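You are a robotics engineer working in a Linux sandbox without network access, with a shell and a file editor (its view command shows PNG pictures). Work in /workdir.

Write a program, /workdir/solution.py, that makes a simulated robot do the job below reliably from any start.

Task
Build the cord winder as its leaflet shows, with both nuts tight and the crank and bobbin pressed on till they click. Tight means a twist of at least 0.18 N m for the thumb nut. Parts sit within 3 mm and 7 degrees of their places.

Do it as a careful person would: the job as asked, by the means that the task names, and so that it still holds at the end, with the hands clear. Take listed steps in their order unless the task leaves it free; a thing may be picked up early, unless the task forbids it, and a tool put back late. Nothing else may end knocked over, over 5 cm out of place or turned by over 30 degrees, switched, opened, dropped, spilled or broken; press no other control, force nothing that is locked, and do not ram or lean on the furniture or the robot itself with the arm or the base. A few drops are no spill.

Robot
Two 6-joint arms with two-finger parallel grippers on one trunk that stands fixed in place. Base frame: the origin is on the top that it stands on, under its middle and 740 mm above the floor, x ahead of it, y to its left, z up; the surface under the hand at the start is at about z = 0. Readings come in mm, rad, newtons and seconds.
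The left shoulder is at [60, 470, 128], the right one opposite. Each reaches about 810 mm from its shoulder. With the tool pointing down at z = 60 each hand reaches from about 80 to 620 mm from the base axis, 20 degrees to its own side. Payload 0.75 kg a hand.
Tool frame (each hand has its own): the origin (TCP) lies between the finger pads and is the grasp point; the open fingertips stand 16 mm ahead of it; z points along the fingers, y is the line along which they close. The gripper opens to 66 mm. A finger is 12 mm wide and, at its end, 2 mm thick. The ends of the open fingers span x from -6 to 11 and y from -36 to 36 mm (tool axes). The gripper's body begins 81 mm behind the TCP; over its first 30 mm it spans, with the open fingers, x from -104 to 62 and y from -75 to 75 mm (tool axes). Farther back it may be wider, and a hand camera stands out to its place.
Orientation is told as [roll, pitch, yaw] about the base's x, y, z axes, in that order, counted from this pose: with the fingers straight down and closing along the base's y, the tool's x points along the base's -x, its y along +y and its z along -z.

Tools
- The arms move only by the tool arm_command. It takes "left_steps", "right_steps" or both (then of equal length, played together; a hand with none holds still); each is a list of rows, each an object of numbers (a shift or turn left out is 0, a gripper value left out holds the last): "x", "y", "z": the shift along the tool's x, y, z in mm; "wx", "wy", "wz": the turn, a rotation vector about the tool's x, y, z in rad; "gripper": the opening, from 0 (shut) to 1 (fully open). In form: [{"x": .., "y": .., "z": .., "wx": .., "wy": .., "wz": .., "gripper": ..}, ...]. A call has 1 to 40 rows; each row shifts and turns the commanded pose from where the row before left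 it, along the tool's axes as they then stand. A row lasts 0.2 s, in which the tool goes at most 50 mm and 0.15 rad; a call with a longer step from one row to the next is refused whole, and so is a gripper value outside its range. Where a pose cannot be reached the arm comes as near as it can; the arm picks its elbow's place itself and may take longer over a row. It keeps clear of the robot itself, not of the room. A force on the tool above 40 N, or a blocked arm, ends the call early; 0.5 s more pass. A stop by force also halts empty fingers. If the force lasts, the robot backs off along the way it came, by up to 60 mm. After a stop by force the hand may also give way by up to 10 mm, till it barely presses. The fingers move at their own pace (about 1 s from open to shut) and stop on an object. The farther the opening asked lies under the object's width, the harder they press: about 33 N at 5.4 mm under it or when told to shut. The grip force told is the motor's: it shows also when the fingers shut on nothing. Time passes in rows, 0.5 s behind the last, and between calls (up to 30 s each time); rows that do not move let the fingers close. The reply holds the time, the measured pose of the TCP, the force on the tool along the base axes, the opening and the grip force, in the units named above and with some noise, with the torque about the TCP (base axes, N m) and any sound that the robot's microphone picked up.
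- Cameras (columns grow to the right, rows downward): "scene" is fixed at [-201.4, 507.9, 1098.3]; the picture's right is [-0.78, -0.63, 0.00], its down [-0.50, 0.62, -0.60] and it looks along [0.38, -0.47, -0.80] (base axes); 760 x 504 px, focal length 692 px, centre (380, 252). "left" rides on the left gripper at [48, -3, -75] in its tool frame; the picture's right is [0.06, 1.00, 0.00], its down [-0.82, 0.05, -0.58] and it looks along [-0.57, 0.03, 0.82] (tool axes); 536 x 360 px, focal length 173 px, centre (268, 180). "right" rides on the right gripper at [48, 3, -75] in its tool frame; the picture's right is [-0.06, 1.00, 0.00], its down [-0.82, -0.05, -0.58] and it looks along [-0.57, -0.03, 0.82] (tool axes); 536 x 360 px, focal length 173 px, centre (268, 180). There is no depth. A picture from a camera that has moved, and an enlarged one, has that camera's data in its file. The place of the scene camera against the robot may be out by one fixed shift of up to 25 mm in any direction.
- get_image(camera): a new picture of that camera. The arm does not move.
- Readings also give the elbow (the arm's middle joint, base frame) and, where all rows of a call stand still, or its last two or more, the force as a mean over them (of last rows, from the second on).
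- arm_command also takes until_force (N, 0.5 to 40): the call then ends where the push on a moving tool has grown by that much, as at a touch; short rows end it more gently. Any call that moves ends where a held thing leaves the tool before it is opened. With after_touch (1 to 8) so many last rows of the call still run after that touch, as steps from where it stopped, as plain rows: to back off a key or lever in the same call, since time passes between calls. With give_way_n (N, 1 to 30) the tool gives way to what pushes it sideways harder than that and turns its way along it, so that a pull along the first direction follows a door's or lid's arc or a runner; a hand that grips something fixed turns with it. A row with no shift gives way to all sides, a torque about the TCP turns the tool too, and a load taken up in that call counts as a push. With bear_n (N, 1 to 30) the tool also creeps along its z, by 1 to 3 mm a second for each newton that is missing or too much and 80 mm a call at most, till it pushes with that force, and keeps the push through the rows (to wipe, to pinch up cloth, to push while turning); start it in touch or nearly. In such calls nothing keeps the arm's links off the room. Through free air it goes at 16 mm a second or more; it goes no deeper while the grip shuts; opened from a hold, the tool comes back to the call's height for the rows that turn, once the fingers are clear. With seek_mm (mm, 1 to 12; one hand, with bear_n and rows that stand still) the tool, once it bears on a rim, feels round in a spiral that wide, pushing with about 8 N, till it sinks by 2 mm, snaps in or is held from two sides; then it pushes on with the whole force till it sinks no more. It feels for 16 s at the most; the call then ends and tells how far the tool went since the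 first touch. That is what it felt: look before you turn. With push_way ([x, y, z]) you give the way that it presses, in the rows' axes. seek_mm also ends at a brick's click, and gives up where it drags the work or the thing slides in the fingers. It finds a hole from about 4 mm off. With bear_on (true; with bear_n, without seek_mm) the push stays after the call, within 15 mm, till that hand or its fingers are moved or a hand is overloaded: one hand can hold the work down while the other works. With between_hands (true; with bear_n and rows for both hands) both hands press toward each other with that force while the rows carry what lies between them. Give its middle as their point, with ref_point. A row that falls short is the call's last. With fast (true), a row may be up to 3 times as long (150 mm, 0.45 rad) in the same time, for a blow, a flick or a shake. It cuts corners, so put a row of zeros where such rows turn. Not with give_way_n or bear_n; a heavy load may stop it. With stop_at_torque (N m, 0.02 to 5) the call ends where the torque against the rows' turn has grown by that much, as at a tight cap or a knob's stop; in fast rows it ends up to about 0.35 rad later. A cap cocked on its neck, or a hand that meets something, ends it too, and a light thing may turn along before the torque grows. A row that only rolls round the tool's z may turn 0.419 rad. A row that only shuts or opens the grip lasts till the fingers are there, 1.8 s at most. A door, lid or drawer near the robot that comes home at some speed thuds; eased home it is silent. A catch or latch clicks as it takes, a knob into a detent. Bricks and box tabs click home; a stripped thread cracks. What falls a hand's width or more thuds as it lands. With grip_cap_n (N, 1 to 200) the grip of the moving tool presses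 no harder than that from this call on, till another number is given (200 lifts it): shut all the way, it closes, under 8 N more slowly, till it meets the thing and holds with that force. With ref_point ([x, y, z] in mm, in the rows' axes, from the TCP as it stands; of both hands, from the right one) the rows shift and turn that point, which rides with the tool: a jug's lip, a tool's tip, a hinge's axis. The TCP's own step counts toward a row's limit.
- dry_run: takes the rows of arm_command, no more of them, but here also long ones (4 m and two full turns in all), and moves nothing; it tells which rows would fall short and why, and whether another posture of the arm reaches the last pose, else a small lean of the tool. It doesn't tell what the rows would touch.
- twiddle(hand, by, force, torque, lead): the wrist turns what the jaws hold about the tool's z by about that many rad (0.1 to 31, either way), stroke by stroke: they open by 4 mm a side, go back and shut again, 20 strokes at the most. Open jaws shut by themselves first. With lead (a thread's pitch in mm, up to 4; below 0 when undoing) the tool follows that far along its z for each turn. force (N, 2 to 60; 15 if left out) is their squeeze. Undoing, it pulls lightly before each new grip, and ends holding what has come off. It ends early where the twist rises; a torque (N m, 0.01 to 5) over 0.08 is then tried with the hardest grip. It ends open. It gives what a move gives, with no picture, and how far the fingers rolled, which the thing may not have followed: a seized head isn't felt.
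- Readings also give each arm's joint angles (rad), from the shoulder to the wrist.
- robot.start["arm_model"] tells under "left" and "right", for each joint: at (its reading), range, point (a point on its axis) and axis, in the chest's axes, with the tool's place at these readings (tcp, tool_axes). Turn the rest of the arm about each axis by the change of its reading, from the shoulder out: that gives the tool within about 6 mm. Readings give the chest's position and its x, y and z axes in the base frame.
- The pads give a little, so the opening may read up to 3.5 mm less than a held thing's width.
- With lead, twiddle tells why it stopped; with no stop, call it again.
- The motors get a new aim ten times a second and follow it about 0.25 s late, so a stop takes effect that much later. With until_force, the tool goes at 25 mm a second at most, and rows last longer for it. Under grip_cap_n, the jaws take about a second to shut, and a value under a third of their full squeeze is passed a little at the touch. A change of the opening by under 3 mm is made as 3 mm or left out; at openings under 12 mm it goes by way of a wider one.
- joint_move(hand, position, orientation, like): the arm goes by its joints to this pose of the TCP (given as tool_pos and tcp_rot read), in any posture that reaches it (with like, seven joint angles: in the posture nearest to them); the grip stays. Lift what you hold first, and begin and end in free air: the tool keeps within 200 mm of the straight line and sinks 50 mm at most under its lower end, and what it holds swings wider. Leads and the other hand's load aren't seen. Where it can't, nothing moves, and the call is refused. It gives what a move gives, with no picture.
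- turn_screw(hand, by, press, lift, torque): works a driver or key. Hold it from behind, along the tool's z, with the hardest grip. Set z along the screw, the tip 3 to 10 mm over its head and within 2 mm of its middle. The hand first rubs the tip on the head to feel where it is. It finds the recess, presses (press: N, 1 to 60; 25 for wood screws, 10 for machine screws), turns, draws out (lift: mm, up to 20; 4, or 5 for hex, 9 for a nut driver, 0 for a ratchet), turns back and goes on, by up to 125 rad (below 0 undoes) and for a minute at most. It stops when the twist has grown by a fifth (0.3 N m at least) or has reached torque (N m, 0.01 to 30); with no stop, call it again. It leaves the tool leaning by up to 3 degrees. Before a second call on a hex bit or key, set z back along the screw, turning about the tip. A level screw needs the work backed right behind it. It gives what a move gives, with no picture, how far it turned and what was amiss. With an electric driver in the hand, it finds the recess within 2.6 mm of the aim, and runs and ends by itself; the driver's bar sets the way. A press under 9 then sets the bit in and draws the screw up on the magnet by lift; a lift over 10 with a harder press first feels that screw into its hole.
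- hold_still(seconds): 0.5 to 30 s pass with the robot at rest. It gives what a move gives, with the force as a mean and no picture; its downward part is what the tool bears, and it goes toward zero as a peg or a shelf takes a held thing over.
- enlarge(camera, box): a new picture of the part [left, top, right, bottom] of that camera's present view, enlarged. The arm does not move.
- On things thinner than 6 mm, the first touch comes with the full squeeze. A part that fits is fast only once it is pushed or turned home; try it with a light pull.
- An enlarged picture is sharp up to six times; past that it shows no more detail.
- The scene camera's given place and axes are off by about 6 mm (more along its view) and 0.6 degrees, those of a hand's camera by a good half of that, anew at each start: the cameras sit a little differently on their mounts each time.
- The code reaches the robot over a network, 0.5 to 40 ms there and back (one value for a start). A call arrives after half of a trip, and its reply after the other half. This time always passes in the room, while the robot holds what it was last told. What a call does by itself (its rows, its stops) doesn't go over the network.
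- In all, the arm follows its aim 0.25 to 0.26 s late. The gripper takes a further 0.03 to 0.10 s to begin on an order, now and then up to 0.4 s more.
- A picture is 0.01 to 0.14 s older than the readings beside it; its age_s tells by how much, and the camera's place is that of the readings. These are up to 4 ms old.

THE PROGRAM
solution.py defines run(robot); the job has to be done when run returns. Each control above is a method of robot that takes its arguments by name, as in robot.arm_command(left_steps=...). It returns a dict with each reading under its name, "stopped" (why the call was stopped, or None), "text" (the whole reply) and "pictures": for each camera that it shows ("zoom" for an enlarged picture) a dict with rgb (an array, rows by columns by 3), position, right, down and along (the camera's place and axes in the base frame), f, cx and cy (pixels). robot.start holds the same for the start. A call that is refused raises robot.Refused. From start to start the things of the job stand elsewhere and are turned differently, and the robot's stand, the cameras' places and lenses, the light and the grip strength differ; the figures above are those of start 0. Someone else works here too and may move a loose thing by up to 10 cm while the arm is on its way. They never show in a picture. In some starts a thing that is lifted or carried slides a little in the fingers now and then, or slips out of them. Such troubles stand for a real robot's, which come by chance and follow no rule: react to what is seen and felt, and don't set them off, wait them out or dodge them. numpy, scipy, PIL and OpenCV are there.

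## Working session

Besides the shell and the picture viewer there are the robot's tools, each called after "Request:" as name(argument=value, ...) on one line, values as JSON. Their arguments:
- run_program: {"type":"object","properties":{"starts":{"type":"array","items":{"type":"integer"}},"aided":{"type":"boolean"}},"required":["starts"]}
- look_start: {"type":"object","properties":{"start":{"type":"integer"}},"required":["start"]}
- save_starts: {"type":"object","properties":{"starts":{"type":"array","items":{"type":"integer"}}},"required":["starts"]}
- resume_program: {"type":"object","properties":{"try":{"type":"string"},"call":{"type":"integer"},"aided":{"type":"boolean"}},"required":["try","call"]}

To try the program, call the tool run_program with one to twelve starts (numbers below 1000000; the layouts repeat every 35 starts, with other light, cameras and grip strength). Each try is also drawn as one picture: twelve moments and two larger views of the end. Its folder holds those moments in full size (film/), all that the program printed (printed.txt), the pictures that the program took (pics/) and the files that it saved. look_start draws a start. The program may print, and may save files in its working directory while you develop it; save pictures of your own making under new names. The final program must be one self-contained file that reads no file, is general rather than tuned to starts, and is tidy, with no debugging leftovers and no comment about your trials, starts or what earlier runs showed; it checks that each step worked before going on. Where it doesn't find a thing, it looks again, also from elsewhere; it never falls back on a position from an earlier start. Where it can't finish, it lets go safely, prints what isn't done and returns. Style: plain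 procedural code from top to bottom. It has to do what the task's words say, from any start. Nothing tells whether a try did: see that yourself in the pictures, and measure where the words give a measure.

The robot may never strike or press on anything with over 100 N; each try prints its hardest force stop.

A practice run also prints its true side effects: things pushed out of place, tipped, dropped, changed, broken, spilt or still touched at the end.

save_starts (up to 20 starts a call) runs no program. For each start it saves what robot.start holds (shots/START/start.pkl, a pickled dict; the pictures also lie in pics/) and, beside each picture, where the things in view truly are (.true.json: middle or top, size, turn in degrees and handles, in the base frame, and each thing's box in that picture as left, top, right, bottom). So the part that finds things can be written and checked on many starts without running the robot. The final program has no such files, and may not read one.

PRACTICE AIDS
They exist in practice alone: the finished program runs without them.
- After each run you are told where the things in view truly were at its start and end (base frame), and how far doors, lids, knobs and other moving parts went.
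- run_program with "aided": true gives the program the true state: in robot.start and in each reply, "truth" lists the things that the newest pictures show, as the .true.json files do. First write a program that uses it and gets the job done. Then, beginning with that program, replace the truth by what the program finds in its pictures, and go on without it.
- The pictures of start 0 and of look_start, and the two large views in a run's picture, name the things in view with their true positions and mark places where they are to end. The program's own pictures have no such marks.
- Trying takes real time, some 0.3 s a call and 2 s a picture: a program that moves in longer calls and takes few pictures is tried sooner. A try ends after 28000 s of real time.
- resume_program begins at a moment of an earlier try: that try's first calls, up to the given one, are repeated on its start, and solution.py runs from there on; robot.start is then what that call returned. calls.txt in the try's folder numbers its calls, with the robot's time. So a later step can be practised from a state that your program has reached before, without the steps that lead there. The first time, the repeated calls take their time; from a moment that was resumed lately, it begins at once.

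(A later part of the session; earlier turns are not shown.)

```bash
cd /workdir && cat src/30_arms.py src/45_travel.py
```

```text
# ---------------------------------------------------------------- arms

JOINTS = [0, 1, 3, 4, 5, 6]
# Half the dead band that friction gives each joint.
SLACK = np.array([0.0055, 0.016, 0.0095, 0.007, 0.008, 0.0065])
STIFFNESS = np.array([265e3, 265e3, 227e3, 37e3, 37e3, 10e3])
SWAY = np.array([0.014, -0.028, 0.017, 0.017, -0.017, 0.015])
FULL_OPENING = 66.0


def camera_pose(picture):
    u, _, v = np.linalg.svd(np.array([picture['right'], picture['down'], picture['along']], float).T)
    return placed(u @ v, picture['position'])


def read_tool(reply, hand):
    return placed(Rotation.from_euler('xyz', reply[hand + '_tcp_rot']).as_matrix() @ DOWN[:3, :3], reply[hand + '_tool_pos'])


def make_arm(robot, hand):
    """An arm's model and state. Its last joint is counted the way in which the tool turns about its own z."""
    model = robot.start['arm_model'][hand]
    chest = np.array(robot.start['chest position'])
    axes = np.array(model['axis'])[JOINTS]
    u, _, v = np.linalg.svd(np.array(model['tool_axes']).T)
    signs = np.r_[np.ones(5), np.sign(axes[5] @ (u @ v)[:, 2])]
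    mount = inv(read_tool(robot.start, hand)) @ camera_pose(robot.start['pictures'][hand])
    arm = dict(robot=robot, hand=hand, signs=signs, at=np.array(model['at'])[JOINTS] * signs,
               range=np.array(model['range'])[JOINTS], points=np.array(model['point'])[JOINTS] + chest,
               axes=axes * (signs / norm(axes, axis=1))[:, None], tool=placed(u @ v, model['tcp'] + chest),
               errors=np.zeros(11), mount=mount, f=robot.start['pictures'][hand]['f'], load=None, clicked=False)
    arm['shoulder'] = arm['points'][1]
    read(arm, robot.start)
    anchor(arm)
    return arm


def chain(arm, q):
    """The tool's pose as the robot reckons it, and the Jacobian there."""
    frame, points, axes = np.eye(4), [], []
    for point, axis, angle in zip(arm['points'], arm['axes'], q - arm['at']):
        points.append(moved(frame, point))
        axes.append(frame[:3, :3] @ axis)
        rotation = turn(axis * angle)
        frame = frame @ placed(rotation, point - rotation @ point)
    frame = frame @ arm['tool']
    return frame, np.c_[np.cross(axes, frame[:3, 3] - points), axes].T


def true_chain(arm, q):
    """Like chain, with the joint offsets, the bending and the lean of the stand that were measured."""
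    errors = arm['errors']
    levers = np.sin([q[1], q[1] + q[2], q[1] + q[2] + q[4]])
    bending = errors[6:9] * [0.6 * levers[0] + 0.4 * levers[1], levers[1] + 0.2 * levers[2], levers[2]]
    frame, jacobian = chain(arm, q + errors[:6] + [0, bending[0], bending[1], 0, bending[2], 0])
    return pose(rx=errors[9], ry=errors[10]) @ frame, jacobian


def tool_pose(arm):
    return true_chain(arm, arm['q'])[0]


def solve(arm, goal, q=None, model=true_chain):
    """Joint angles that put the tool at the goal, or None if there are none nearby."""
    if q is None:
        out = goal[:3, 3] - 200 * goal[:3, 2] - arm['shoulder']
        azimuth = np.arctan2(out[1], out[0]) * np.sign(arm['axes'][0, 2])
        spread = np.arccos(min(norm(out) / 606, 0.98))
        upper = np.arctan2(norm(out[:2]), out[2]) - spread
        q = np.array([azimuth, upper, 2 * spread, 0, PI - upper - 2 * spread, 0])
        q[5] = numbers(inv(chain(arm, q)[0]) @ goal)[5]
    for _ in range(15):
        frame, jacobian = model(arm, q)
        step = np.linalg.lstsq(jacobian, gap(frame, goal), rcond=None)[0]
        largest = abs(step).max()
        q = q + step * min(1, 0.5 / (largest + 1e-12))
        if largest < 2e-4:
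            return q
    return None


def stretch(arm, goal):
    """How far the wrist is from the shoulder with the tool at the goal."""
    return norm(goal[:3, 3] - 200 * goal[:3, 2] - arm['shoulder'])


def elbow_room(arm, goal):
    """How much farther the elbow may swing out past the arm's base, where a wall may stand."""
    out = goal[:3, 3] - 200 * goal[:3, 2] - arm['shoulder']
    upper = np.arctan2(norm(out[:2]), out[2]) - np.arccos(min(norm(out) / 606, 1)) - 0.2
    return 72 - 300 * np.sin(upper) * out[1] / norm(out[:2]) * np.sign(arm['shoulder'][1])


def reachable(arm, goal):
    """Joint angles for the goal if it lies comfortably within the arm's reach, else None."""
    if stretch(arm, goal) > 582 or elbow_room(arm, goal) < 15:
        return None
    q = solve(arm, goal)
    if q is None:
        return None
    q[5] = wrapped(q[5])
    inside = (q > arm['range'][:, 0] + 0.03).all() and (q < arm['range'][:, 1] - 0.03).all()
    return q if inside and q[4] > 0.3 and abs(q[3]) < 1.6 else None


def aim_for(arm, q):
    """The aim about which the joints hang at these angles, in the middle of their dead bands."""
    return q - (0, 0.014 + 0.011 * np.sin(q[1]), 0.008, 0, 0, 0) + arm['trim']


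def retrim(arm, q, share):
    """Learns from how the joints have missed the angles that they were to come to rest at."""
    arm['trim'] = np.clip(arm['trim'] + share * (q - arm['q']), -0.04, 0.04)


def read(arm, reply):
    hand = arm['hand']
    q = np.array(reply[hand + '_joint angles'])[JOINTS] * arm['signs']
    finer = solve(arm, read_tool(reply, hand), q, chain)
    arm['q'] = q if finer is None else finer
    arm['opening'] = reply[hand + '_opening']
    arm['force'] = np.array(reply.get(hand + '_mean force', reply[hand + '_contact_force']))
    arm['clicked'] = arm['clicked'] or any(line.startswith('heard') and ('snap' in line or 'click' in line)
                                           for line in reply['text'].splitlines())
    arm['reply'] = reply


def anchor(arm):
    """Takes the arm to be at rest in the middle of its dead band, and counts the next moves from there."""
    arm['trim'] = np.zeros(6)
    arm['aim'] = aim_for(arm, arm['q'])
    arm['told'] = chain(arm, arm['aim'])[0]


def send(arm, rows):
    """Plays some rows. Returns why they were stopped, if they were."""
    for first in range(0, len(rows), 40):
        read(arm, arm['robot'].arm_command(**{arm['hand'] + '_steps': rows[first:first + 40]}))
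        if arm['reply']['stopped'] or 'out of reach' in arm['reply']['text']:
            anchor(arm)
            break
    return arm['reply']['stopped']


def roll(arm, angle):
    """Turns the wrist alone. Returns the twist about the upright that it then meets, in N m."""
    count = int(abs(angle) / 0.4) + 1
    each = round(angle / count, 4)
    arm['aim'] = arm['aim'] + np.eye(6)[5] * each * count
    arm['told'] = arm['told'] @ pose(rz=each * count)
    send(arm, [dict(wz=each)] * count)
    return arm['reply'][arm['hand'] + '_moment'][2]


def drive(arm, aims, opening=None):
    """Sends a row for each joint aim, or more where it is too far for one."""
    rows = []
    for aim in aims:
        step = numbers(inv(arm['told']) @ chain(arm, aim)[0])
        for part in np.linspace(arm['aim'], aim, int(max(norm(step[:3]) / 45, norm(step[3:]) / 0.135)) + 2)[1:]:
            step = numbers(inv(arm['told']) @ chain(arm, part)[0])
            step = np.r_[step[:3].round(1), step[3:].round(4)]
            arm['told'] = arm['told'] @ pose(*step)
            rows.append(dict(zip(('x', 'y', 'z', 'wx', 'wy', 'wz'), step.tolist())))
        arm['aim'] = aim
    if opening is not None:
        rows[0]['gripper'] = float(np.clip(opening / FULL_OPENING, 0, 1))
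    if send(arm, rows):
        raise RuntimeError('the %s arm was %s' % (arm['hand'], arm['reply']['stopped']))


def swaying(aim, sway=SWAY):
    """Aims that swing ever less about one aim, which leaves the joints in the middle of their dead bands."""
    return [aim + sway * (1 - i / 10) * (-1) ** (i // 2) for i in range(8)] + [aim]


def line(arm, start, end, via=None, pace=30.0):
    """Joint angles, a row apart, that take the tool from start to end: straight, or curved toward via."""
    a, b = (true_chain(arm, q)[0] for q in (start, end))
    via = (a[:3, 3] + b[:3, 3]) / 2 if via is None else via
    length = 2 * max(norm(via - a[:3, 3]), norm(via - b[:3, 3]))
    swing = sum(abs(numbers(inv(true_chain(arm, start + (end - start) * s)[0])
                            @ true_chain(arm, start + (end - start) * (s + 0.25))[0])[3:]) for s in np.arange(4) / 4)
    count = int(max(length / pace, norm(swing) / 0.11)) + 2
    speeds = np.minimum(np.minimum(np.arange(count) + 1, count - np.arange(count)), 2)
    path = [start]
    for s in np.cumsum(speeds) / speeds.sum():
        goal = true_chain(arm, start + (end - start) * s)[0]
        goal[:3, 3] = (1 - s) ** 2 * a[:3, 3] + 2 * s * (1 - s) * via + s ** 2 * b[:3, 3]
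        path.append(solve(arm, goal, path[-1]))
        if path[-1] is None:
            return None


def follow(arm, path, calm=True, opening=None):
    """Drives along a path, leading each joint by its dead band, and comes to rest at the end."""
    leads = 0.8 * SLACK * np.clip((path[1:] - path[:-1]) / 0.002, -1, 1)
    aims = [aim_for(arm, q) + lead for q, lead in zip(path[1:], leads)]
    rest = aim_for(arm, path[-1])
    drive(arm, aims + (swaying(rest) if calm else [aims[-1], rest]), opening)
    if calm:
        retrim(arm, path[-1], 0.5)


def slide(arm, goal, calm=False, opening=None, pace=12.0):
    """Moves the tool straight to a pose nearby."""
    end = None if goal is None else solve(arm, goal, arm['q'])
    path = None if end is None else line(arm, arm['q'], end, pace=pace)
    if path is None:
        raise RuntimeError('a pose is out of reach')
    follow(arm, path, calm, opening)


def shoulder_step(arm, q, drop):
    """The change of the joints with which the shoulder alone lowers the tool by this much."""
    return np.eye(6)[1] * drop / -true_chain(arm, q)[1][2, 1]


def poise(arm, goal, height, within, probes):
    """Brings the tool to rest so far above the goal that the shoulder alone will lower it there.

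    The other joints then stay in their dead bands, which makes the landing exact. It is judged at
    the probes, points in the frame of the tool.
    """
    end = solve(arm, goal, arm['q'])
    if end is None:
        raise RuntimeError('a pose is out of reach')
    above = end - shoulder_step(arm, end, height)
    for count in range(8):
        aim = aim_for(arm, above)
        drive(arm, swaying(aim - shoulder_step(arm, end, 3)) + [aim + 0.8 * SLACK * np.eye(6)[1]] * 2)
        drop = tool_pose(arm)[2, 3] - goal[2, 3]
        landing = true_chain(arm, arm['q'] + shoulder_step(arm, arm['q'], drop))[0]
        miss = norm((moved(landing, probes) - moved(goal, probes))[:, :2], axis=1).max()
        if miss < within * (1 + count / 6) and drop > 1.5:
            break
        retrim(arm, above, np.clip(miss / 4, 0.4, 0.8))
    return miss


def springiness(arm):
    """How far the tool gives way upward for each newton."""
    return (true_chain(arm, arm['q'])[1][2] ** 2 / STIFFNESS).sum()


def dip(arm, height, force):
    """Goes on lowering the tool by the shoulder alone, to a height or till it presses with about this force.

    Returns how far above the height it stays.
    """
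    spare = force * springiness(arm) + 1
    for _ in range(6):
        before = tool_pose(arm)[2, 3]
        stride = min(before - height, spare)
        if stride < 0.7:
            break
        step = shoulder_step(arm, arm['q'], stride)
        drive(arm, [arm['aim'] + step] * 2)
        spare -= stride - (before - tool_pose(arm)[2, 3])
    return tool_pose(arm)[2, 3] - height


def bear_down(arm, most):
    """Presses straight down, harder by steps, till something clicks or the force is reached; then eases off."""
    rest, step = arm['aim'], -3 * true_chain(arm, arm['q'])[1][2] / STIFFNESS
    for _ in range(int(most / 3) + 5):
        if arm['clicked'] or arm['force'][2] > most or norm(arm['force']) > most + 3:
            break
        drive(arm, [arm['aim'] + step] * 3)
    drive(arm, np.linspace(arm['aim'], rest, 4)[1:])


def withdraw(arm, height):
    """Takes back a dip, and lifts the tool by the shoulder alone, so that it drags nothing aside."""
    aim = arm['aim'].copy()
    aim[1] = aim_for(arm, arm['q'])[1] - SLACK[1]
    drive(arm, [aim, aim - shoulder_step(arm, arm['q'], height)])


def set_fingers(arm, opening):
    drive(arm, [arm['aim']], opening)


def relax(arm):
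    """Takes the strain off an arm that leans on something."""
    drive(arm, [aim_for(arm, arm['q'])] * 2)


# ---------------------------------------------------------------- getting about

BODY = np.array([(x, y, z) for x in (-104, -20, 62) for y in (-75, 0, 75) for z in (-81, -130)], float)
SWING = 135.0
POLE_RADIUS, BASE_RADIUS = 45.0, 75.0
# A wall may stand this far to the side of an arm's base.
WALL = 120.0


def chart_room(job, tall):
    """Stores how far each cell of the grid lies from anything tall; below zero, it lies inside."""
    tall = tall | (norm(GRID, axis=2) < POLE_RADIUS)
    for arm in job['arms'].values():
        tall = tall | (norm(GRID - arm['shoulder'][:2], axis=2) < BASE_RADIUS)
        tall = tall | (GRID[..., 1] * np.sign(arm['shoulder'][1]) > abs(arm['shoulder'][1]) + WALL)
    outside, inside = (cv2.distanceTransform(np.uint8(mask), cv2.DIST_L2, 5) for mask in (~tall, tall))
    job['room'] = (outside - inside) * CELL


def charted(chart, points):
    """The values of a top view under some points."""
    return sample(chart, (np.atleast_2d(points)[None, :, :2] - GRID[0, 0]) / CELL + 0.5, cv2.BORDER_REPLICATE)[0]


def headroom(job, arm, tool):
    """How far the gripper's body and the arm stay from tall things, the table and the work."""
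    body = moved(tool, BODY)
    forearm = np.linspace(arm['shoulder'], moved(tool, (0, 0, -200)), 20)
    over_board = (abs(moved(inv(job['board']), body)[:, :2]) < (160, 80)).all(1) if 'board' in job else False
    return min(charted(job['room'], body).min(), norm(forearm[:, :2], axis=1).min() - POLE_RADIUS - 30,
               (body[:, 2] - np.where(over_board, job['top'], 10)).min(), elbow_room(arm, tool))


def lifted(arm, frame, height):
    """The pose raised to a height, and leaned as little as the arm's reach allows; or None."""
    position = np.r_[frame[:2, 3], max(height, frame[2, 3])]
    axis = np.cross(position - arm['shoulder'], (0, 0, 1))
    for lean in sorted(np.arange(-0.9, 0.9, 0.06), key=abs):
        leaned = placed(turn(axis / norm(axis) * lean) @ frame[:3, :3], position)
        if reachable(arm, leaned) is not None:
            return leaned
    return None


def in_the_open(job, arm, frame):
    """The pose shifted to the nearest spot where the hand can roll freely."""
    near = abs(norm(GRID - arm['shoulder'][:2], axis=2) - 380) < 150
    spots = GRID[near & (job['room'] >= min(SWING, job['room'][near].max()))]
    return placed(frame[:3, :3], np.r_[spots[np.argmin(norm(spots - frame[:2, 3], axis=1))], frame[2, 3]])


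def route(arm, stops, bend):
    """One path from where the arm is through some poses, or None; its longest leg is bent along the base's x."""
    ends = [None if stop is None else reachable(arm, stop) for stop in stops]
    if any(q is None for q in ends):
        return None
    spots = np.array([frame[:3, 3] for frame in [tool_pose(arm)] + stops])
    longest = np.argmax(norm(np.diff(spots[:, :2], axis=0), axis=1))
    path = [arm['q']]
    for leg, end in enumerate(ends):
        if abs(end - path[-1]).max() > 0.01 or len(path) == 1 and leg == len(ends) - 1:
            piece = line(arm, path[-1], end, spots[leg:leg + 2].mean(0) + (bend * (leg == longest), 0, 0))
            if piece is None:
                return None
            path += list(piece[1:])
    path[-1] = ends[-1]


def hang(arm, tool):
    """How far the fingers and what they hold reach below the tool's origin."""
    things = fingers_at(tool, FULL_OPENING) + ([thing(arm['load'], tool)] if arm['load'] else [])
    return tool[2, 3] - min(moved(frame, corners(solids))[:, 2].min() for solids, frame in things)


def travel(job, arm, goal, opening=None):
    """Takes the tool up, across at a height that clears the work, and down to the goal, round whatever is tall."""
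    if goal is None:
        raise RuntimeError('a pose is out of reach')
    ends = tool_pose(arm), goal
    height = job['top'] + max(hang(arm, frame) for frame in ends) + 22
    up, down = (lifted(arm, frame, height) for frame in ends)
    hubs = [lifted(arm, in_the_open(job, arm, frame), height) for frame in ends]
    wanted = min(15, *(headroom(job, arm, frame) - 3 for frame in ends))
    best, path = -np.inf, None
    for stops, bend in ([], 0), ([], 120), (hubs, 0), (hubs, 120), (hubs, -120), (hubs, 240):
        candidate = route(arm, [up, *stops, down, goal], bend)
        room = -np.inf if candidate is None else min(headroom(job, arm, true_chain(arm, q)[0]) for q in candidate)
        if room > best:
            best, path = room, candidate
        if best >= wanted:
            break
    if path is None:
        raise RuntimeError('the %s arm has no way to a pose' % arm['hand'])
    follow(arm, path, True, opening)


def park(job, arm):
    """Takes an arm out of the way, to its own side."""
    goal = pose(280, 0.85 * arm['shoulder'][1], 200, rz=-0.3 * np.sign(arm['shoulder'][1])) @ DOWN
    if norm(gap(tool_pose(arm), goal)[:3]) > 30:
        travel(job, arm, goal)


def take_turn(job, hand):
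    """Parks the other arm and returns this one."""
    park(job, job['arms']['left' if hand == 'right' else 'right'])
    return job['arms'][hand]
```

```bash
cd /workdir && cat src/40_pictures.py src/50_calibration.py
```

```text
# ---------------------------------------------------------------- pictures

WIDTH, HEIGHT = 536, 360
WIDE = [(0, 0, 268, 180), (268, 0, 536, 180), (134, 0, 402, 180), (134, 120, 402, 300)]
CELL = 3.0
GRID = np.dstack(np.meshgrid(np.arange(0, 720, CELL), np.arange(-660, 450, CELL)))


def snap(arm, boxes):
    """Enlarged pictures of these parts of the hand camera's view, taken at rest."""
    read(arm, arm['robot'].hold_still(seconds=0.5))
    tiles = []
    for box in boxes:
        picture = arm['robot'].enlarge(camera=arm['hand'], box=[float(edge) for edge in box])['pictures']['zoom']
        tiles.append(posed(dict(rgb=picture['rgb'], f=picture['f'], centre=np.array([picture['cx'], picture['cy']]),
                                q=arm['q'], opening=arm['opening'], hand=arm['hand']), arm))
    return tiles


def posed(tile, arm):
    tile['tool'] = true_chain(arm, tile['q'])[0]
    tile['camera'] = tile['tool'] @ arm['mount']
    tile['fingers'] = fingers_at(tile['tool'], tile['opening'])
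    return tile


def fingers_at(tool, opening):
    return [(FINGERS[side], tool @ pose(y=side * opening / 2)) for side in (1, -1)]


def pixels(tile, points):
    """Where points of the base frame lie in a picture."""
    local = moved(inv(tile['camera']), points)
    return local[..., :2] / np.maximum(local[..., 2:], 1.0) * tile['f'] + tile['centre']


def on_level(tile, spots, height):
    """Where the rays through some pixels meet a level plane."""
    spots = np.atleast_2d(spots)
    rays = np.c_[(spots - tile['centre']) / tile['f'], np.ones(len(spots))] @ tile['camera'][:3, :3].T
    eye = tile['camera'][:3, 3]
    return eye + rays * ((height - eye[2]) / np.minimum(rays[:, 2], -0.02))[:, None]


def box_around(arm, points, margin):
    """The part of the camera's view that shows these points of the base frame as large as it can."""
    view = dict(camera=tool_pose(arm) @ arm['mount'], f=arm['f'], centre=np.array([WIDTH, HEIGHT]) / 2)
    spots = np.clip(pixels(view, points), 0, [WIDTH, HEIGHT])
    low, high = spots.min(0) - margin, spots.max(0) + margin
    size = np.array([WIDTH, HEIGHT]) * np.clip(((high - low) / [WIDTH, HEIGHT]).max(), 1 / 6, 0.75)
    corner = np.clip((low + high - size) / 2, 0, [WIDTH, HEIGHT] - size)
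    return (*corner, *(corner + size))


def sample(image, spots, border=cv2.BORDER_CONSTANT):
    return cv2.remap(image, (spots - 0.5).astype(np.float32), None, cv2.INTER_LINEAR, borderMode=border)


def stencil(tile, things, paints=None):
    """The pixels that some (solids, pose) things cover; with paints, those where one of these colours is in front."""
    mask = np.zeros(tile['rgb'].shape[:2], np.uint8)
    eye = tile['camera'][:3, 3]
    pieces = [(norm(moved(frame, piece['middle']) - eye), piece, frame) for solids, frame in things for piece in solids]
    for _, piece, frame in sorted(pieces, key=lambda entry: -entry[0]):
        spots = np.clip(pixels(tile, moved(frame, piece['points'])) - 0.5, -20000, 20000)
        wanted = paints is None or piece['paint'] in paints
        if wanted or piece['paint'] != 'glass':
            cv2.fillConvexPoly(mask, cv2.convexHull((spots * 16).astype(np.int32)), int(wanted), shift=4)
    return mask


def grown(mask, by):
    return cv2.dilate(mask, cv2.getStructuringElement(cv2.MORPH_ELLIPSE, (2 * by + 1, 2 * by + 1)))


# Hue and its tolerance in degrees, and the least and most saturation, all against the grey of the table.
PAINTS = dict(wood=(-43, 19, 0.2, 0.9), pale=(-55, 16, 0.25, 0.95), brass=(-74, 19, 0.3, 1.7), yellow=(-83, 11, 0.7, 9),
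              red=(-5, 17, 0.5, 9), pink=(23, 15, 0.35, 9), purple=(59, 16, 0.35, 9), blue=(129, 18, 0.35, 9),
              teal=(180, 18, 0.3, 9), green=(-138, 18, 0.3, 9))


def tinted(tile):
    """Adds each pixel's colour and brightness against the table, and whether the fingers hide it."""
    if 'light' not in tile:
        logs = np.log(cv2.GaussianBlur(tile['rgb'].astype(np.float32), (0, 0), 0.8) + 4)
        colour, light = logs[..., [0, 2]] - logs[..., [1]], logs.mean(2)
        hidden = grown(stencil(tile, tile['fingers']), int(tile['f'] / 45)) > 0
        grey = np.array([0, -0.04])
        for limit in (0.2, 0.1, 0.06):
            plain = ((norm(colour[::4, ::4] - grey, axis=2) < limit) & (light[::4, ::4] > 4.1) & ~hidden[::4, ::4])
            if plain.mean() > 0.02:
                grey = np.median(colour[::4, ::4][plain], axis=0)
        colour = (colour - grey).astype(np.float32)
        level = np.median(light[::4, ::4][plain]) if plain.any() else 5.0
        table = (np.where(plain, light[::4, ::4], level) * 40).astype(np.uint8)
        table = cv2.resize(cv2.medianBlur(table, 2 * int(tile['f'] / 28) + 1), (WIDTH, HEIGHT)) / np.float32(40)
        tile.update(colour=colour, strength=norm(colour, axis=2), light=light - table, glare=light - level, hidden=hidden,
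                    hue=np.degrees(np.arctan2(colour[..., 1], colour[..., 0])))
    return tile


def painted(tile, paint):
    """The pixels that have a part's colour."""
    tinted(tile)
    if paint == 'white':
        mask = (tile['light'] > 0.2) & (tile['strength'] < 0.22)
    elif paint == 'black':
        mask = (tile['light'] < -0.75) & (tile['strength'] < 0.25)
    else:
        hue, tolerance, least, most = PAINTS[paint]
        mask = (abs(wrapped(tile['hue'] - hue, 360)) < tolerance) & (tile['strength'] > least) & (tile['strength'] < most)
    if paint == 'brass':
        # Bright metal mirrors the lamps: what is burnt out counts too, where it borders on brass.
        _, labels = cv2.connectedComponents(grown(np.uint8(tile['rgb'][..., :2].min(2) > 240), 1))
        mask |= np.isin(labels, labels[(grown(np.uint8(mask), 3) > 0) & (labels > 0)])
    return (mask & ~tile['hidden']).astype(np.uint8)


def contour(piece, eye, spacing):
    """Points along a convex solid's outline as seen from the eye, and the outward normals there."""
    planes = piece['planes']
    ahead = -planes[np.argmax(planes[:, :3] @ eye + planes[:, 3]), :3]
    across = np.cross(ahead, np.eye(3)[np.argmin(abs(ahead))])
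    rays = piece['points'] - eye
    spots = np.c_[rays @ across, rays @ np.cross(ahead, across)] / (rays @ ahead)[:, None]
    ring = cv2.convexHull((1000 * (spots - spots.mean(0))).astype(np.float32), returnPoints=False).ravel()
    sides = piece['points'][np.roll(ring, -1)] - piece['points'][ring]
    normals = np.cross(rays[ring], sides)
    lengths = norm(normals, axis=1) / norm(rays[ring], axis=1) + 1e-9
    ends = np.r_[0, np.cumsum(lengths)]
    stations = np.arange(spacing / 2, ends[-1], spacing)
    side = np.searchsorted(ends, stations) - 1
    points = piece['points'][ring[side]] + ((stations - ends[side]) / lengths[side])[:, None] * sides[side]
    normals = normals[side] / (norm(normals[side], axis=1)[:, None] + 1e-12)
    return points, normals * np.sign(((points - piece['middle']) * normals).sum(1))[:, None]


def crossing(piece, eye, rays, margin):
    """How far along each ray it enters and leaves a solid that is grown by the margin."""
    rate = rays @ piece['planes'][:, :3].T
    along = (margin - piece['planes'][:, :3] @ eye - piece['planes'][:, 3]) / np.where(abs(rate) < 1e-9, 1e-9, rate)
    return np.where(rate < 0, along, -np.inf).max(1), np.where(rate >= 0, along, np.inf).min(1)


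def outline(solids, frame, camera, screens, spacing):
    """The visible outline of a model: points, normals and the index of the solid, in the model's own frame."""
    contours = [contour(piece, moved(inv(frame), camera[:3, 3]), spacing) for piece in solids]
    points, normals = (np.vstack(column) for column in zip(*contours))
    owner = np.concatenate([np.full(len(ring), index) for index, (ring, _) in enumerate(contours)])
    paints = np.array([piece['paint'] for piece in solids])[owner]
    seen = np.ones(len(points), bool)
    for number, (pieces, where) in enumerate([(solids, frame)] + screens):
        margin = 1.2 if number else 0.15
        eye = moved(inv(where), camera[:3, 3])
        rays = moved(inv(where) @ frame, points) - eye
        directions = rays / norm(rays, axis=1)[:, None]
        for index, piece in enumerate(pieces):
            offset = piece['middle'] - eye
            near = seen & (offset @ offset - (directions @ offset) ** 2 < (piece['size'] + 2 * margin) ** 2)
            if number == 0:
                near &= owner != index
            if near.any() and piece['paint'] != 'glass':
                enter, leave = crossing(piece, eye, rays[near], margin)
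                seen[near] = ~((enter < leave) & (leave > 0) & ((enter < 0.996) | (paints[near] == piece['paint'])))
    return points[seen], normals[seen], owner[seen]


def edges(tile, spots, normals, shrink):
    """Offsets and strengths of the edges that cross short lines through the spots, in pixels of a shrunk picture."""
    if ('soft', shrink) not in tile:
        tile['soft', shrink] = cv2.GaussianBlur(np.sqrt(tile['rgb'].astype(np.float32) + 8), (0, 0), 0.7 * shrink)
    offsets = np.arange(-10.0, 11.0)
    lines = spots[:, None] + normals[:, None] * offsets[:, None] * shrink
    aside = (normals @ [[0, 1], [-1, 0]])[:, None] * 1.5 * shrink
    values = sum(sample(tile['soft', shrink], lines + k * aside, cv2.BORDER_REPLICATE) for k in (-1, 0, 1)) / 3
    change = (values[:, 2:] - values[:, :-2]) / 2
    grey = change.mean(2, keepdims=True)
    slope = np.sqrt(grey[..., 0] ** 2 + 4 * ((change - grey) ** 2).sum(2))
    before, here, after = slope[:, :-2], slope[:, 1:-1], slope[:, 2:]
    peak = (here > before) & (here >= after) & (here > 0.05)
    where = offsets[2:-2] + peak * 0.5 * (before - after) / np.minimum(before - 2 * here + after, -1e-6)
    return where, peak * here ** 2 / (here ** 2 + 0.15 ** 2) * np.sqrt(here / (slope.max(1, keepdims=True) + 1e-6))


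def matches(points, normals, frame, tile, reach):
    """For the outline points that a picture shows: the lines along which they were sought, and the edges found."""
    view = inv(tile['camera']) @ frame
    local = moved(view, points)
    spots = local[:, :2] / np.maximum(local[:, 2:], 1.0) * tile['f'] + tile['centre']
    shown = np.flatnonzero((local[:, 2] > 10) & (spots > 3).all(1) & (spots < [WIDTH - 3, HEIGHT - 3]).all(1))
    if len(shown) == 0:
        return None
    across = (normals[shown] @ view[:3, :3].T)[:, :2]
    across /= norm(across, axis=1)[:, None]
    span = reach * tile['f'] / np.median(local[shown, 2])
    shrink = int(np.ceil(span / 9))
    where, strength = edges(tile, spots[shown], across, shrink)
    return dict(tile=tile, shown=shown, across=across, f=tile['f'] / shrink, span=span / shrink, where=where,
                strength=strength, start=((spots[shown] - tile['centre']) * across).sum(1) / shrink)


def pull(match, points, frame, sharpness):
    """How the edges pull on the outline: Jacobian, residual and weight of each point, and the scale of the residual."""
    view = inv(match['tile']['camera']) @ frame
    local = moved(view, points)
    slant = (local[:, :2] * match['across']).sum(1) / local[:, 2]
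    offset = slant * match['f'] - match['start']
    width = max(match['span'] / sharpness, 0.8)
    votes = match['strength'] * np.exp(-0.5 * ((match['where'] - offset[:, None]) / width) ** 2)
    total = votes.sum(1)
    gradient = np.c_[match['across'], -slant] * (match['f'] / local[:, 2:]) @ view[:3, :3]
    residual = (votes * match['where']).sum(1) / (total + 1e-9) - offset
    return np.c_[gradient, np.cross(points, gradient)], residual, total / (total + 0.15), 3 * width


def fit(solids, guess, tiles, screens, spread, reaches, spacing=1.0, about=None):
    """Moves a model till its outline lies on the edges in some pictures that were taken from one place.

    spread tells how far the guess may be off along and about the axes of the pose about (else the model's
    own), and reaches how far edges are sought in each round. Returns the pose, how well an edge bears
    out each point of the outline, and the solid that each point belongs to.
    """
    link = np.eye(4) if about is None else inv(about) @ guess
    link = np.block([[link[:3, :3], np.cross(link[:3, 3], link[:3, :3], axisb=0).T], [np.zeros((3, 3)), link[:3, :3]]])
    frame, stiffness = guess, (link.T / np.array(spread, float) ** 2) @ link
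    for reach in reaches:
        points, normals, owner = outline(solids, frame, tiles[0]['camera'], screens + tiles[0]['fingers'], spacing)
        found = [match for match in (matches(points, normals, frame, tile, reach) for tile in tiles) if match]
        if not found:
            return guess, np.zeros(0), np.zeros(0, int)
        for sharpness in (2, 2.5, 3.2, 4, 5):
            system, push, weights = stiffness, -stiffness @ numbers(inv(guess) @ frame), []
            for match in found:
                jacobian, residual, weight, scale = pull(match, points[match['shown']], frame, sharpness)
                system = system + (jacobian.T * weight) @ jacobian / scale ** 2
                push = push + jacobian.T @ (weight * residual) / scale ** 2
                weights.append(weight)
            frame = frame @ pose(*np.linalg.solve(system, push))
    return frame, np.concatenate(weights), owner[np.concatenate([match['shown'] for match in found])]


def top_view(tiles, evidence, height):
    """The mean evidence of some pictures on a level grid, and how many of them see each cell."""
    points = np.dstack([GRID, np.full(GRID.shape[:2], height)])
    total, count = np.zeros((2,) + GRID.shape[:2], np.float32)
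    for tile in tiles:
        spots = pixels(tile, points)
        seen = sample(np.float32(~tinted(tile)['hidden']), spots) * (moved(inv(tile['camera']), points)[..., 2] > 30)
        seen *= np.minimum(1, 300 / norm(points - tile['camera'][:3, 3], axis=2)) ** 4
        total += seen * sample(np.float32(evidence(tile)), spots)
        count += seen
    return total / (count + 0.02), count


def rectangle(image, length, width, rim, turns):
    """The pose and contrast of the rectangle in a top view that stands out most from its rim."""
    best, middle = (-np.inf, None), np.array(image.shape[::-1]) // 2
    side = int(norm(image.shape))
    inner, outer = (tuple(2 * round((size + extra) / CELL / 2) + 1 for size in (length, width)) for extra in (0, 2 * rim))
    for angle in turns:
        back = np.c_[turn([0, 0, angle])[:2, :2], middle - turn([0, 0, angle])[:2, :2] @ [side // 2, side // 2]]
        turned = cv2.warpAffine(image, back, (side, side), flags=cv2.INTER_LINEAR | cv2.WARP_INVERSE_MAP)
        inside, around = (cv2.boxFilter(turned, -1, size, normalize=False) for size in (inner, outer))
        contrast = inside / np.prod(inner) - (around - inside) / (np.prod(outer) - np.prod(inner))
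        _, score, _, spot = cv2.minMaxLoc(contrast)
        if score > best[0]:
            best = score, pose(*(GRID[0, 0] + back @ [*spot, 1] * CELL), rz=angle)
    return best[1], best[0]


def clutter(tile):
    """The pixels that show anything but bare table."""
    light = tinted(tile)['light']
    steps = cv2.morphologyEx(light, cv2.MORPH_GRADIENT, np.ones((3, 3), np.uint8)) > 0.16
    return (tile['strength'] > 0.17) | (light < -0.75) | (light > 0.2) | steps


def glassy(tile):
    """How much each pixel has of the cover's faint blue tint."""
    colour = tinted(tile)['colour']
    return np.clip((colour @ [-0.93, 0.37] - 0.02) / 0.1, 0, 1) * (tile['strength'] < 0.35)


# ---------------------------------------------------------------- the board, and the arms' own errors

FINGER_VIEWS = [(178, 150, 268, 210), (268, 150, 358, 210), (178, 150, 357, 270)]
SURVEY = dict(right=(-500, -380, -260, -140, -40), left=(330, 210, 90))
# How far ahead a survey runs, how far its stations are shifted inward, and how far inward the camera faces.
VANTAGES = [(310, 0, PI / 2), (270, 60, PI / 2), (350, 30, 2.2), (290, 90, 0.6)]


def fit_mount(arm, tiles):
    """The camera's place on the hand from the outline of the open fingers, and how well edges bear it out."""
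    wedges = [solid(FINGERS[side][0]['points'] + [0, side * tiles[0]['opening'] / 2, 0], 'finger') for side in (1, -1)]
    views = [dict(tile, camera=arm['mount'], fingers=[]) for tile in tiles]
    results = []
    for shift in np.vstack([np.zeros(3), 4 * np.eye(3), -4 * np.eye(3)]):
        frame, support, _ = fit(wedges, pose(*shift), views, [], [6, 6, 6, 0.005, 0.005, 0.005], (8, 5, 3, 1.5, 0.8), 2.0)
        results.append((support.mean(), inv(frame) @ arm['mount']))
    return max(results, key=lambda result: result[0])


def spot_board(tiles):
    """The rough pose of the board, by its colour and size; which end is which stays open."""
    wood, _ = top_view(tiles, lambda tile: painted(tile, 'wood'), BOARD_TOP - 4)
    frame, contrast = rectangle(wood, 280, 124, 30, np.radians(np.arange(0, 180, 3)))
    return frame if contrast > 0.3 else None


def fit_board(tiles, guess, screens, reaches, spread=(20, 20, 20, 0.08, 0.08, 0.1)):
    """The board's pose, and how well the edges bear out its slab and its pins."""
    frame = guess
    if len(reaches) > 3:
        frame = fit(SLAB, guess, tiles, screens, spread, reaches[:-3], 3.0)[0]
    frame, support, owner = fit(BOARD, frame, tiles, screens, spread, reaches[-3:], 1.5)
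    slab, pins = support[owner == 0], support[owner > 0]
    return frame, slab.sum() / (len(slab) + 10), pins.sum() / (len(pins) + 10)


def fit_errors(arms, sightings, board):
    """Adjusts the errors of both arms, their cameras' places and the board's pose to sightings of the board."""
    each = np.r_[0.015, 0.015, 0.015, 0.04, 0.04, 0.04, 0.01, 0.01, 0.005, 0.008, 0.008, [0.4] * 3, [0.003] * 3]
    scale = np.r_[each, each, 30, 30, 0.1]

    def apply(scaled):
        values = scaled * scale
        for arm, own in zip(arms.values(), values[:-3].reshape(2, -1)):
            arm['errors'], arm['mount'] = own[:11], pose(*own[11:]) @ arm['finger_mount']
        return board @ pose(values[-3], values[-2], rz=values[-1])

    def misfit(scaled):
        frame = apply(scaled)
        return np.array([numbers(inv(frame) @ true_chain(arms[hand], q)[0] @ arms[hand]['mount'] @ seen)
                         for hand, q, seen in sightings]) / [0.4, 0.4, 0.5, 0.004, 0.003, 0.002]

    def tempered(scaled):
        residual = misfit(scaled)
        return np.r_[(residual / (1 + (residual ** 2).mean(1, keepdims=True) / 4) ** 0.35).ravel(), scaled]

    result = least_squares(tempered, np.zeros(len(scale)), max_nfev=15).x
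    return apply(result), np.sqrt((misfit(result) ** 2).mean(1))


def survey(job):
    """Wide pictures of the whole table from both hands, a list for each place. Each survey takes other places."""
    views = []
    x, shift, facing = VANTAGES[job['surveys'] % len(VANTAGES)]
    job['surveys'] += 1
    for hand, stations in SURVEY.items():
        arm = take_turn(job, hand)
        side = np.sign(arm['shoulder'][1])
        for y in stations:
            goal = lifted(arm, pose(x, y - side * shift, rz=-side * facing) @ DOWN, 200)
            if goal is None or headroom(job, arm, goal) < 10:
                continue
            travel(job, arm, goal, FULL_OPENING)
            views.append(snap(arm, WIDE))
            if 'finger_mount' not in arm or arm['mount_support'] < 0.8:
                support, mount = fit_mount(arm, snap(arm, FINGER_VIEWS))
                if support > arm.get('mount_support', 0):
                    arm.update(mount_support=support, finger_mount=mount, mount=mount)
    return views


def refresh(job, views):
    """All pictures of some views, placed by the newest calibration."""
    return [posed(tile, job['arms'][tile['hand']]) for view in views for tile in view]


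def board_view(job, arm, roll, bearing, height):
    """A pose that shows the board from above and aside, with the hand rolled by this much; or None."""
    middle = job['board'][:3, 3]
    inward = (arm['shoulder'] - middle) * (1, 1, 0) / norm((arm['shoulder'] - middle)[:2])
    for back in range(0, 320, 20):
        eye = middle + inward * back + 60 * np.array([np.cos(bearing), np.sin(bearing), 0]) + (0, 0, height)
        lean = 0.55 * np.cross((0, 0, -1), (middle - eye) / norm(middle - eye))
        rotation = turn(lean) @ turn((0, 0, np.arctan2(-inward[1], -inward[0]) + roll)) @ DOWN[:3, :3]
        goal = placed(rotation, eye - rotation @ arm['mount'][:3, 3])
        if stretch(arm, goal) < 565 and reachable(arm, goal) is not None and headroom(job, arm, goal) > 15:
            return goal
    return None


def sight_board(job, tiles):
    """Fits the board to one view, both ways round. Returns the two fits, or None."""
    guesses = [job['board']]
    spotted = spot_board(tiles)
    if spotted is not None:
        guesses.append(spotted @ pose(rz=PI * (spotted[:3, 0] @ job['board'][:3, 0] < 0)))
    fits = []
    for guess in guesses:
        one = fit_board(tiles, guess, [], (20, 12, 7, 4, 2, 1))
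        fits.append((one, fit_board(tiles, one[0] @ pose(rz=PI), [], (2, 1))))
    best = max(fits, key=lambda both: max(slab + pins for _, slab, pins in both))
    return best if max(slab for _, slab, _ in best) > 0.55 else None


def calibrate(job):
    """Learns each arm's errors, and the board's pose, from views of the board with the hand rolled all round."""
    sighted = []
    for hand in ('left', 'right'):
        arm, count = take_turn(job, hand), 0
        for number, roll in enumerate((-2.6, -1.5, -0.5, 0.5, 1.5, 2.6, 2.0, 1.0, 0.0, -1.0, -2.0)):
            goal = board_view(job, arm, roll, 2.4 * number, 215 + 50 * (number % 2))
            if goal is None or count == 6:
                continue
            travel(job, arm, goal)
            tiles = snap(arm, WIDE)
            both = sight_board(job, tiles)
            if both:
                sighted.append([(pins, (hand, arm['q'], inv(tiles[0]['camera']) @ frame)) for frame, _, pins in both])
                way = int(np.argmax([sum(both[side][0] for both in sighted) for side in (0, 1)]))
                sightings = [both[way][1] for both in sighted if both[way][0] > 0.5] or [sighted[-1][way][1]]
                board, misfit = fit_errors(job['arms'], sightings, job['board'] @ pose(rz=PI * way))
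                job['board'] = board @ pose(rz=PI * way)
                count = sum(seen[0] == hand and error < 2 for seen, error in zip(sightings, misfit))
        if count < 3:
            raise RuntimeError('the %s hand does not make out the base' % hand)
    job['board'] = fit_errors(job['arms'], [seen for seen, error in zip(sightings, misfit) if error < 2], board)[0]
```

```bash
cd /workdir && cat off.py ed.py drops.py && cat full.py | head -150 && ls
```

```text
from lib import *
import pickle, time
from PIL import Image
np.set_printoptions(precision=2, suppress=True, linewidth=200)
def N(T): return numbers(T) * [1, 1, 1, 57.3, 57.3, 57.3]
def F(v): return '[' + ' '.join('%.1f' % x for x in np.ravel(v)) + ']'
def load(path):
    D = pickle.load(open(path, 'rb')); tiles = D['tiles']
    for t in tiles: t['fingers'] = fingers_at(t['tool'], t['opening'])
    return D['job'], tiles
def over(tiles, things):
    ims = []
    for t in tiles:
        img = t['rgb'].copy()
        for solids, T in things:
            P, _, _ = outline(solids, T, t['camera'], t['fingers'], 1.5)
            for u in pixels(t, moved(T, P)):
                if 0 <= u[0] < WIDTH - 1 and 0 <= u[1] < HEIGHT - 1: img[int(u[1]):int(u[1]) + 2, int(u[0]):int(u[0]) + 2] = (0, 255, 0)
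        ims.append(img)
    return ims
def sheet(ims, cols, w=1400):
    cw = w // cols; ch = cw * 360 // 536
    W = Image.new('RGB', (cw * cols, ch * ((len(ims) + cols - 1) // cols)))
    for i, m in enumerate(ims): W.paste(Image.fromarray(m).resize((cw, ch)), (cw * (i % cols), ch * (i // cols)))
    W.save('pics/a.jpg', quality=85)
def stock(path):
    D = pickle.load(open(path, 'rb')); job = D['job']; views = D['views']
    refresh(job, views); return job, views
def topimg(tiles, h=0):
    im = np.dstack([top_view(tiles, lambda t: t['rgb'][..., c], h)[0] for c in range(3)])
    return np.uint8(np.clip(im, 0, 255))
def upimg(im): return np.ascontiguousarray(im.swapaxes(0, 1)[::-1, ::-1])
def sub(path, old, new, count=1):
    path='/workdir/'+path; s=open(path).read(); assert old in s, (path, old); open(path,'w').write(s.replace(old,new,count))
def between(path, a, b, new):
    path='/workdir/'+path; s=open(path).read(); i=s.index(a); j=s.index(b,i) if b else len(s); open(path,'w').write(s[:i]+new+s[j:])


NM = {'white bush': 'bush', 'large gear': 'large', 'medium gear': 'medium', 'small gear': 'small', 'black pillar': 'pillar', 'cord spool': 'spool', 'cord guide': 'guide', 'thumb nut': 'nut', 'crank': 'crank', 'empty bobbin': 'bobbin', 'gear cover': 'cover'}
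DEV['limit'] = 9000
DROPPED = set(globals().get('SKIP', ()))
_grip0 = grip


def grip(job, arm, part, tool):
    _grip0(job, arm, part, tool)
    name = part['kind']
    if name in DROPPED or part['pose'][2, 3] > 25: return
    DROPPED.add(name)
    rng = np.random.default_rng(int(DEV['t'] * 100))
    slide(arm, lifted(arm, tool_pose(arm), tool_pose(arm)[2, 3] + 25))
    for _ in range(30):
        T = tool_pose(arm); a = rng.uniform(0, 2 * PI); m = rng.uniform(0, 0.12 if name == 'cover' else 0.6)
        goal = placed(turn(m * np.array([np.cos(a), np.sin(a), 0])) @ T[:3, :3], T[:3, 3] + (0, 0, rng.uniform(15, 85)))
        if reachable(arm, goal) is not None and headroom(job, arm, goal) > min(0, headroom(job, arm, T)) and goal[2, 3] - hang(arm, goal) > 25:
            slide(arm, goal); break
    set_fingers(arm, 66)
    L('DROP', name, 'from', F(tool_pose(arm)[:3, 3]), 'tilt %.0f' % (180 - 57.3 * tilt(tool_pose(arm))))
    arm['load']['opening'] = -99
    raise RuntimeError('dropped')


def _truth(name, near):
    T = DEV.get('truth') or []
    T = T.get('things', T) if isinstance(T, dict) else T
    return ['%s tilt %s' % (t.get('centre'), t.get('tilt')) for t in T if NM.get(t['name']) == name and norm(np.array(t['centre'])[:2] - near[:2]) < 90]


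_wrap('find_again', lambda r, dt, job, arm, part: L('   truth', _truth(part['kind'], middle(part)), 'seen tilt %.0f' % (57.3 * tilt((r or part)['pose']))))


def run(robot):
    main_run(Counted(robot))
__pycache__
boardp.pkl
boardp2.pkl
boardposes.pkl
build.sh
cal_11.pkl
cal_14.pkl
cal_15.pkl
cal_6.pkl
calposes.pkl
col.py
dev_geo.py
dev_hooks.py
dev_ref.py
dev_which.py
digest.py
dl.sh
drops.py
dv.py
e1.py
ed.py
exp.py
explib.py
full.py
lib.py
o1.txt
o2.txt
off.py
pics
res.sh
res_4_left.pkl
res_4_right.pkl
res_9_left.pkl
res_9_right.pkl
runs
sheet.sh
shots
sim.py
solution.py
src
start0
t1.py
t10.py
t11.py
t12.py
t13.py
t14.py
t15.py
t16.py
t17.py
t18.py
t19.py
t2.py
t20.py
t21.py
t22.py
t23.py
t24.py
t25.py
t26.py
t27.py
t28.py
t29.py
t3.py
t30.py
t31.py
t32.py
t33.py
t34.py
t35.py
t36.py
t4.py
t5.py
t6.py
t7.py
t8.py
t9.py
util.py
```

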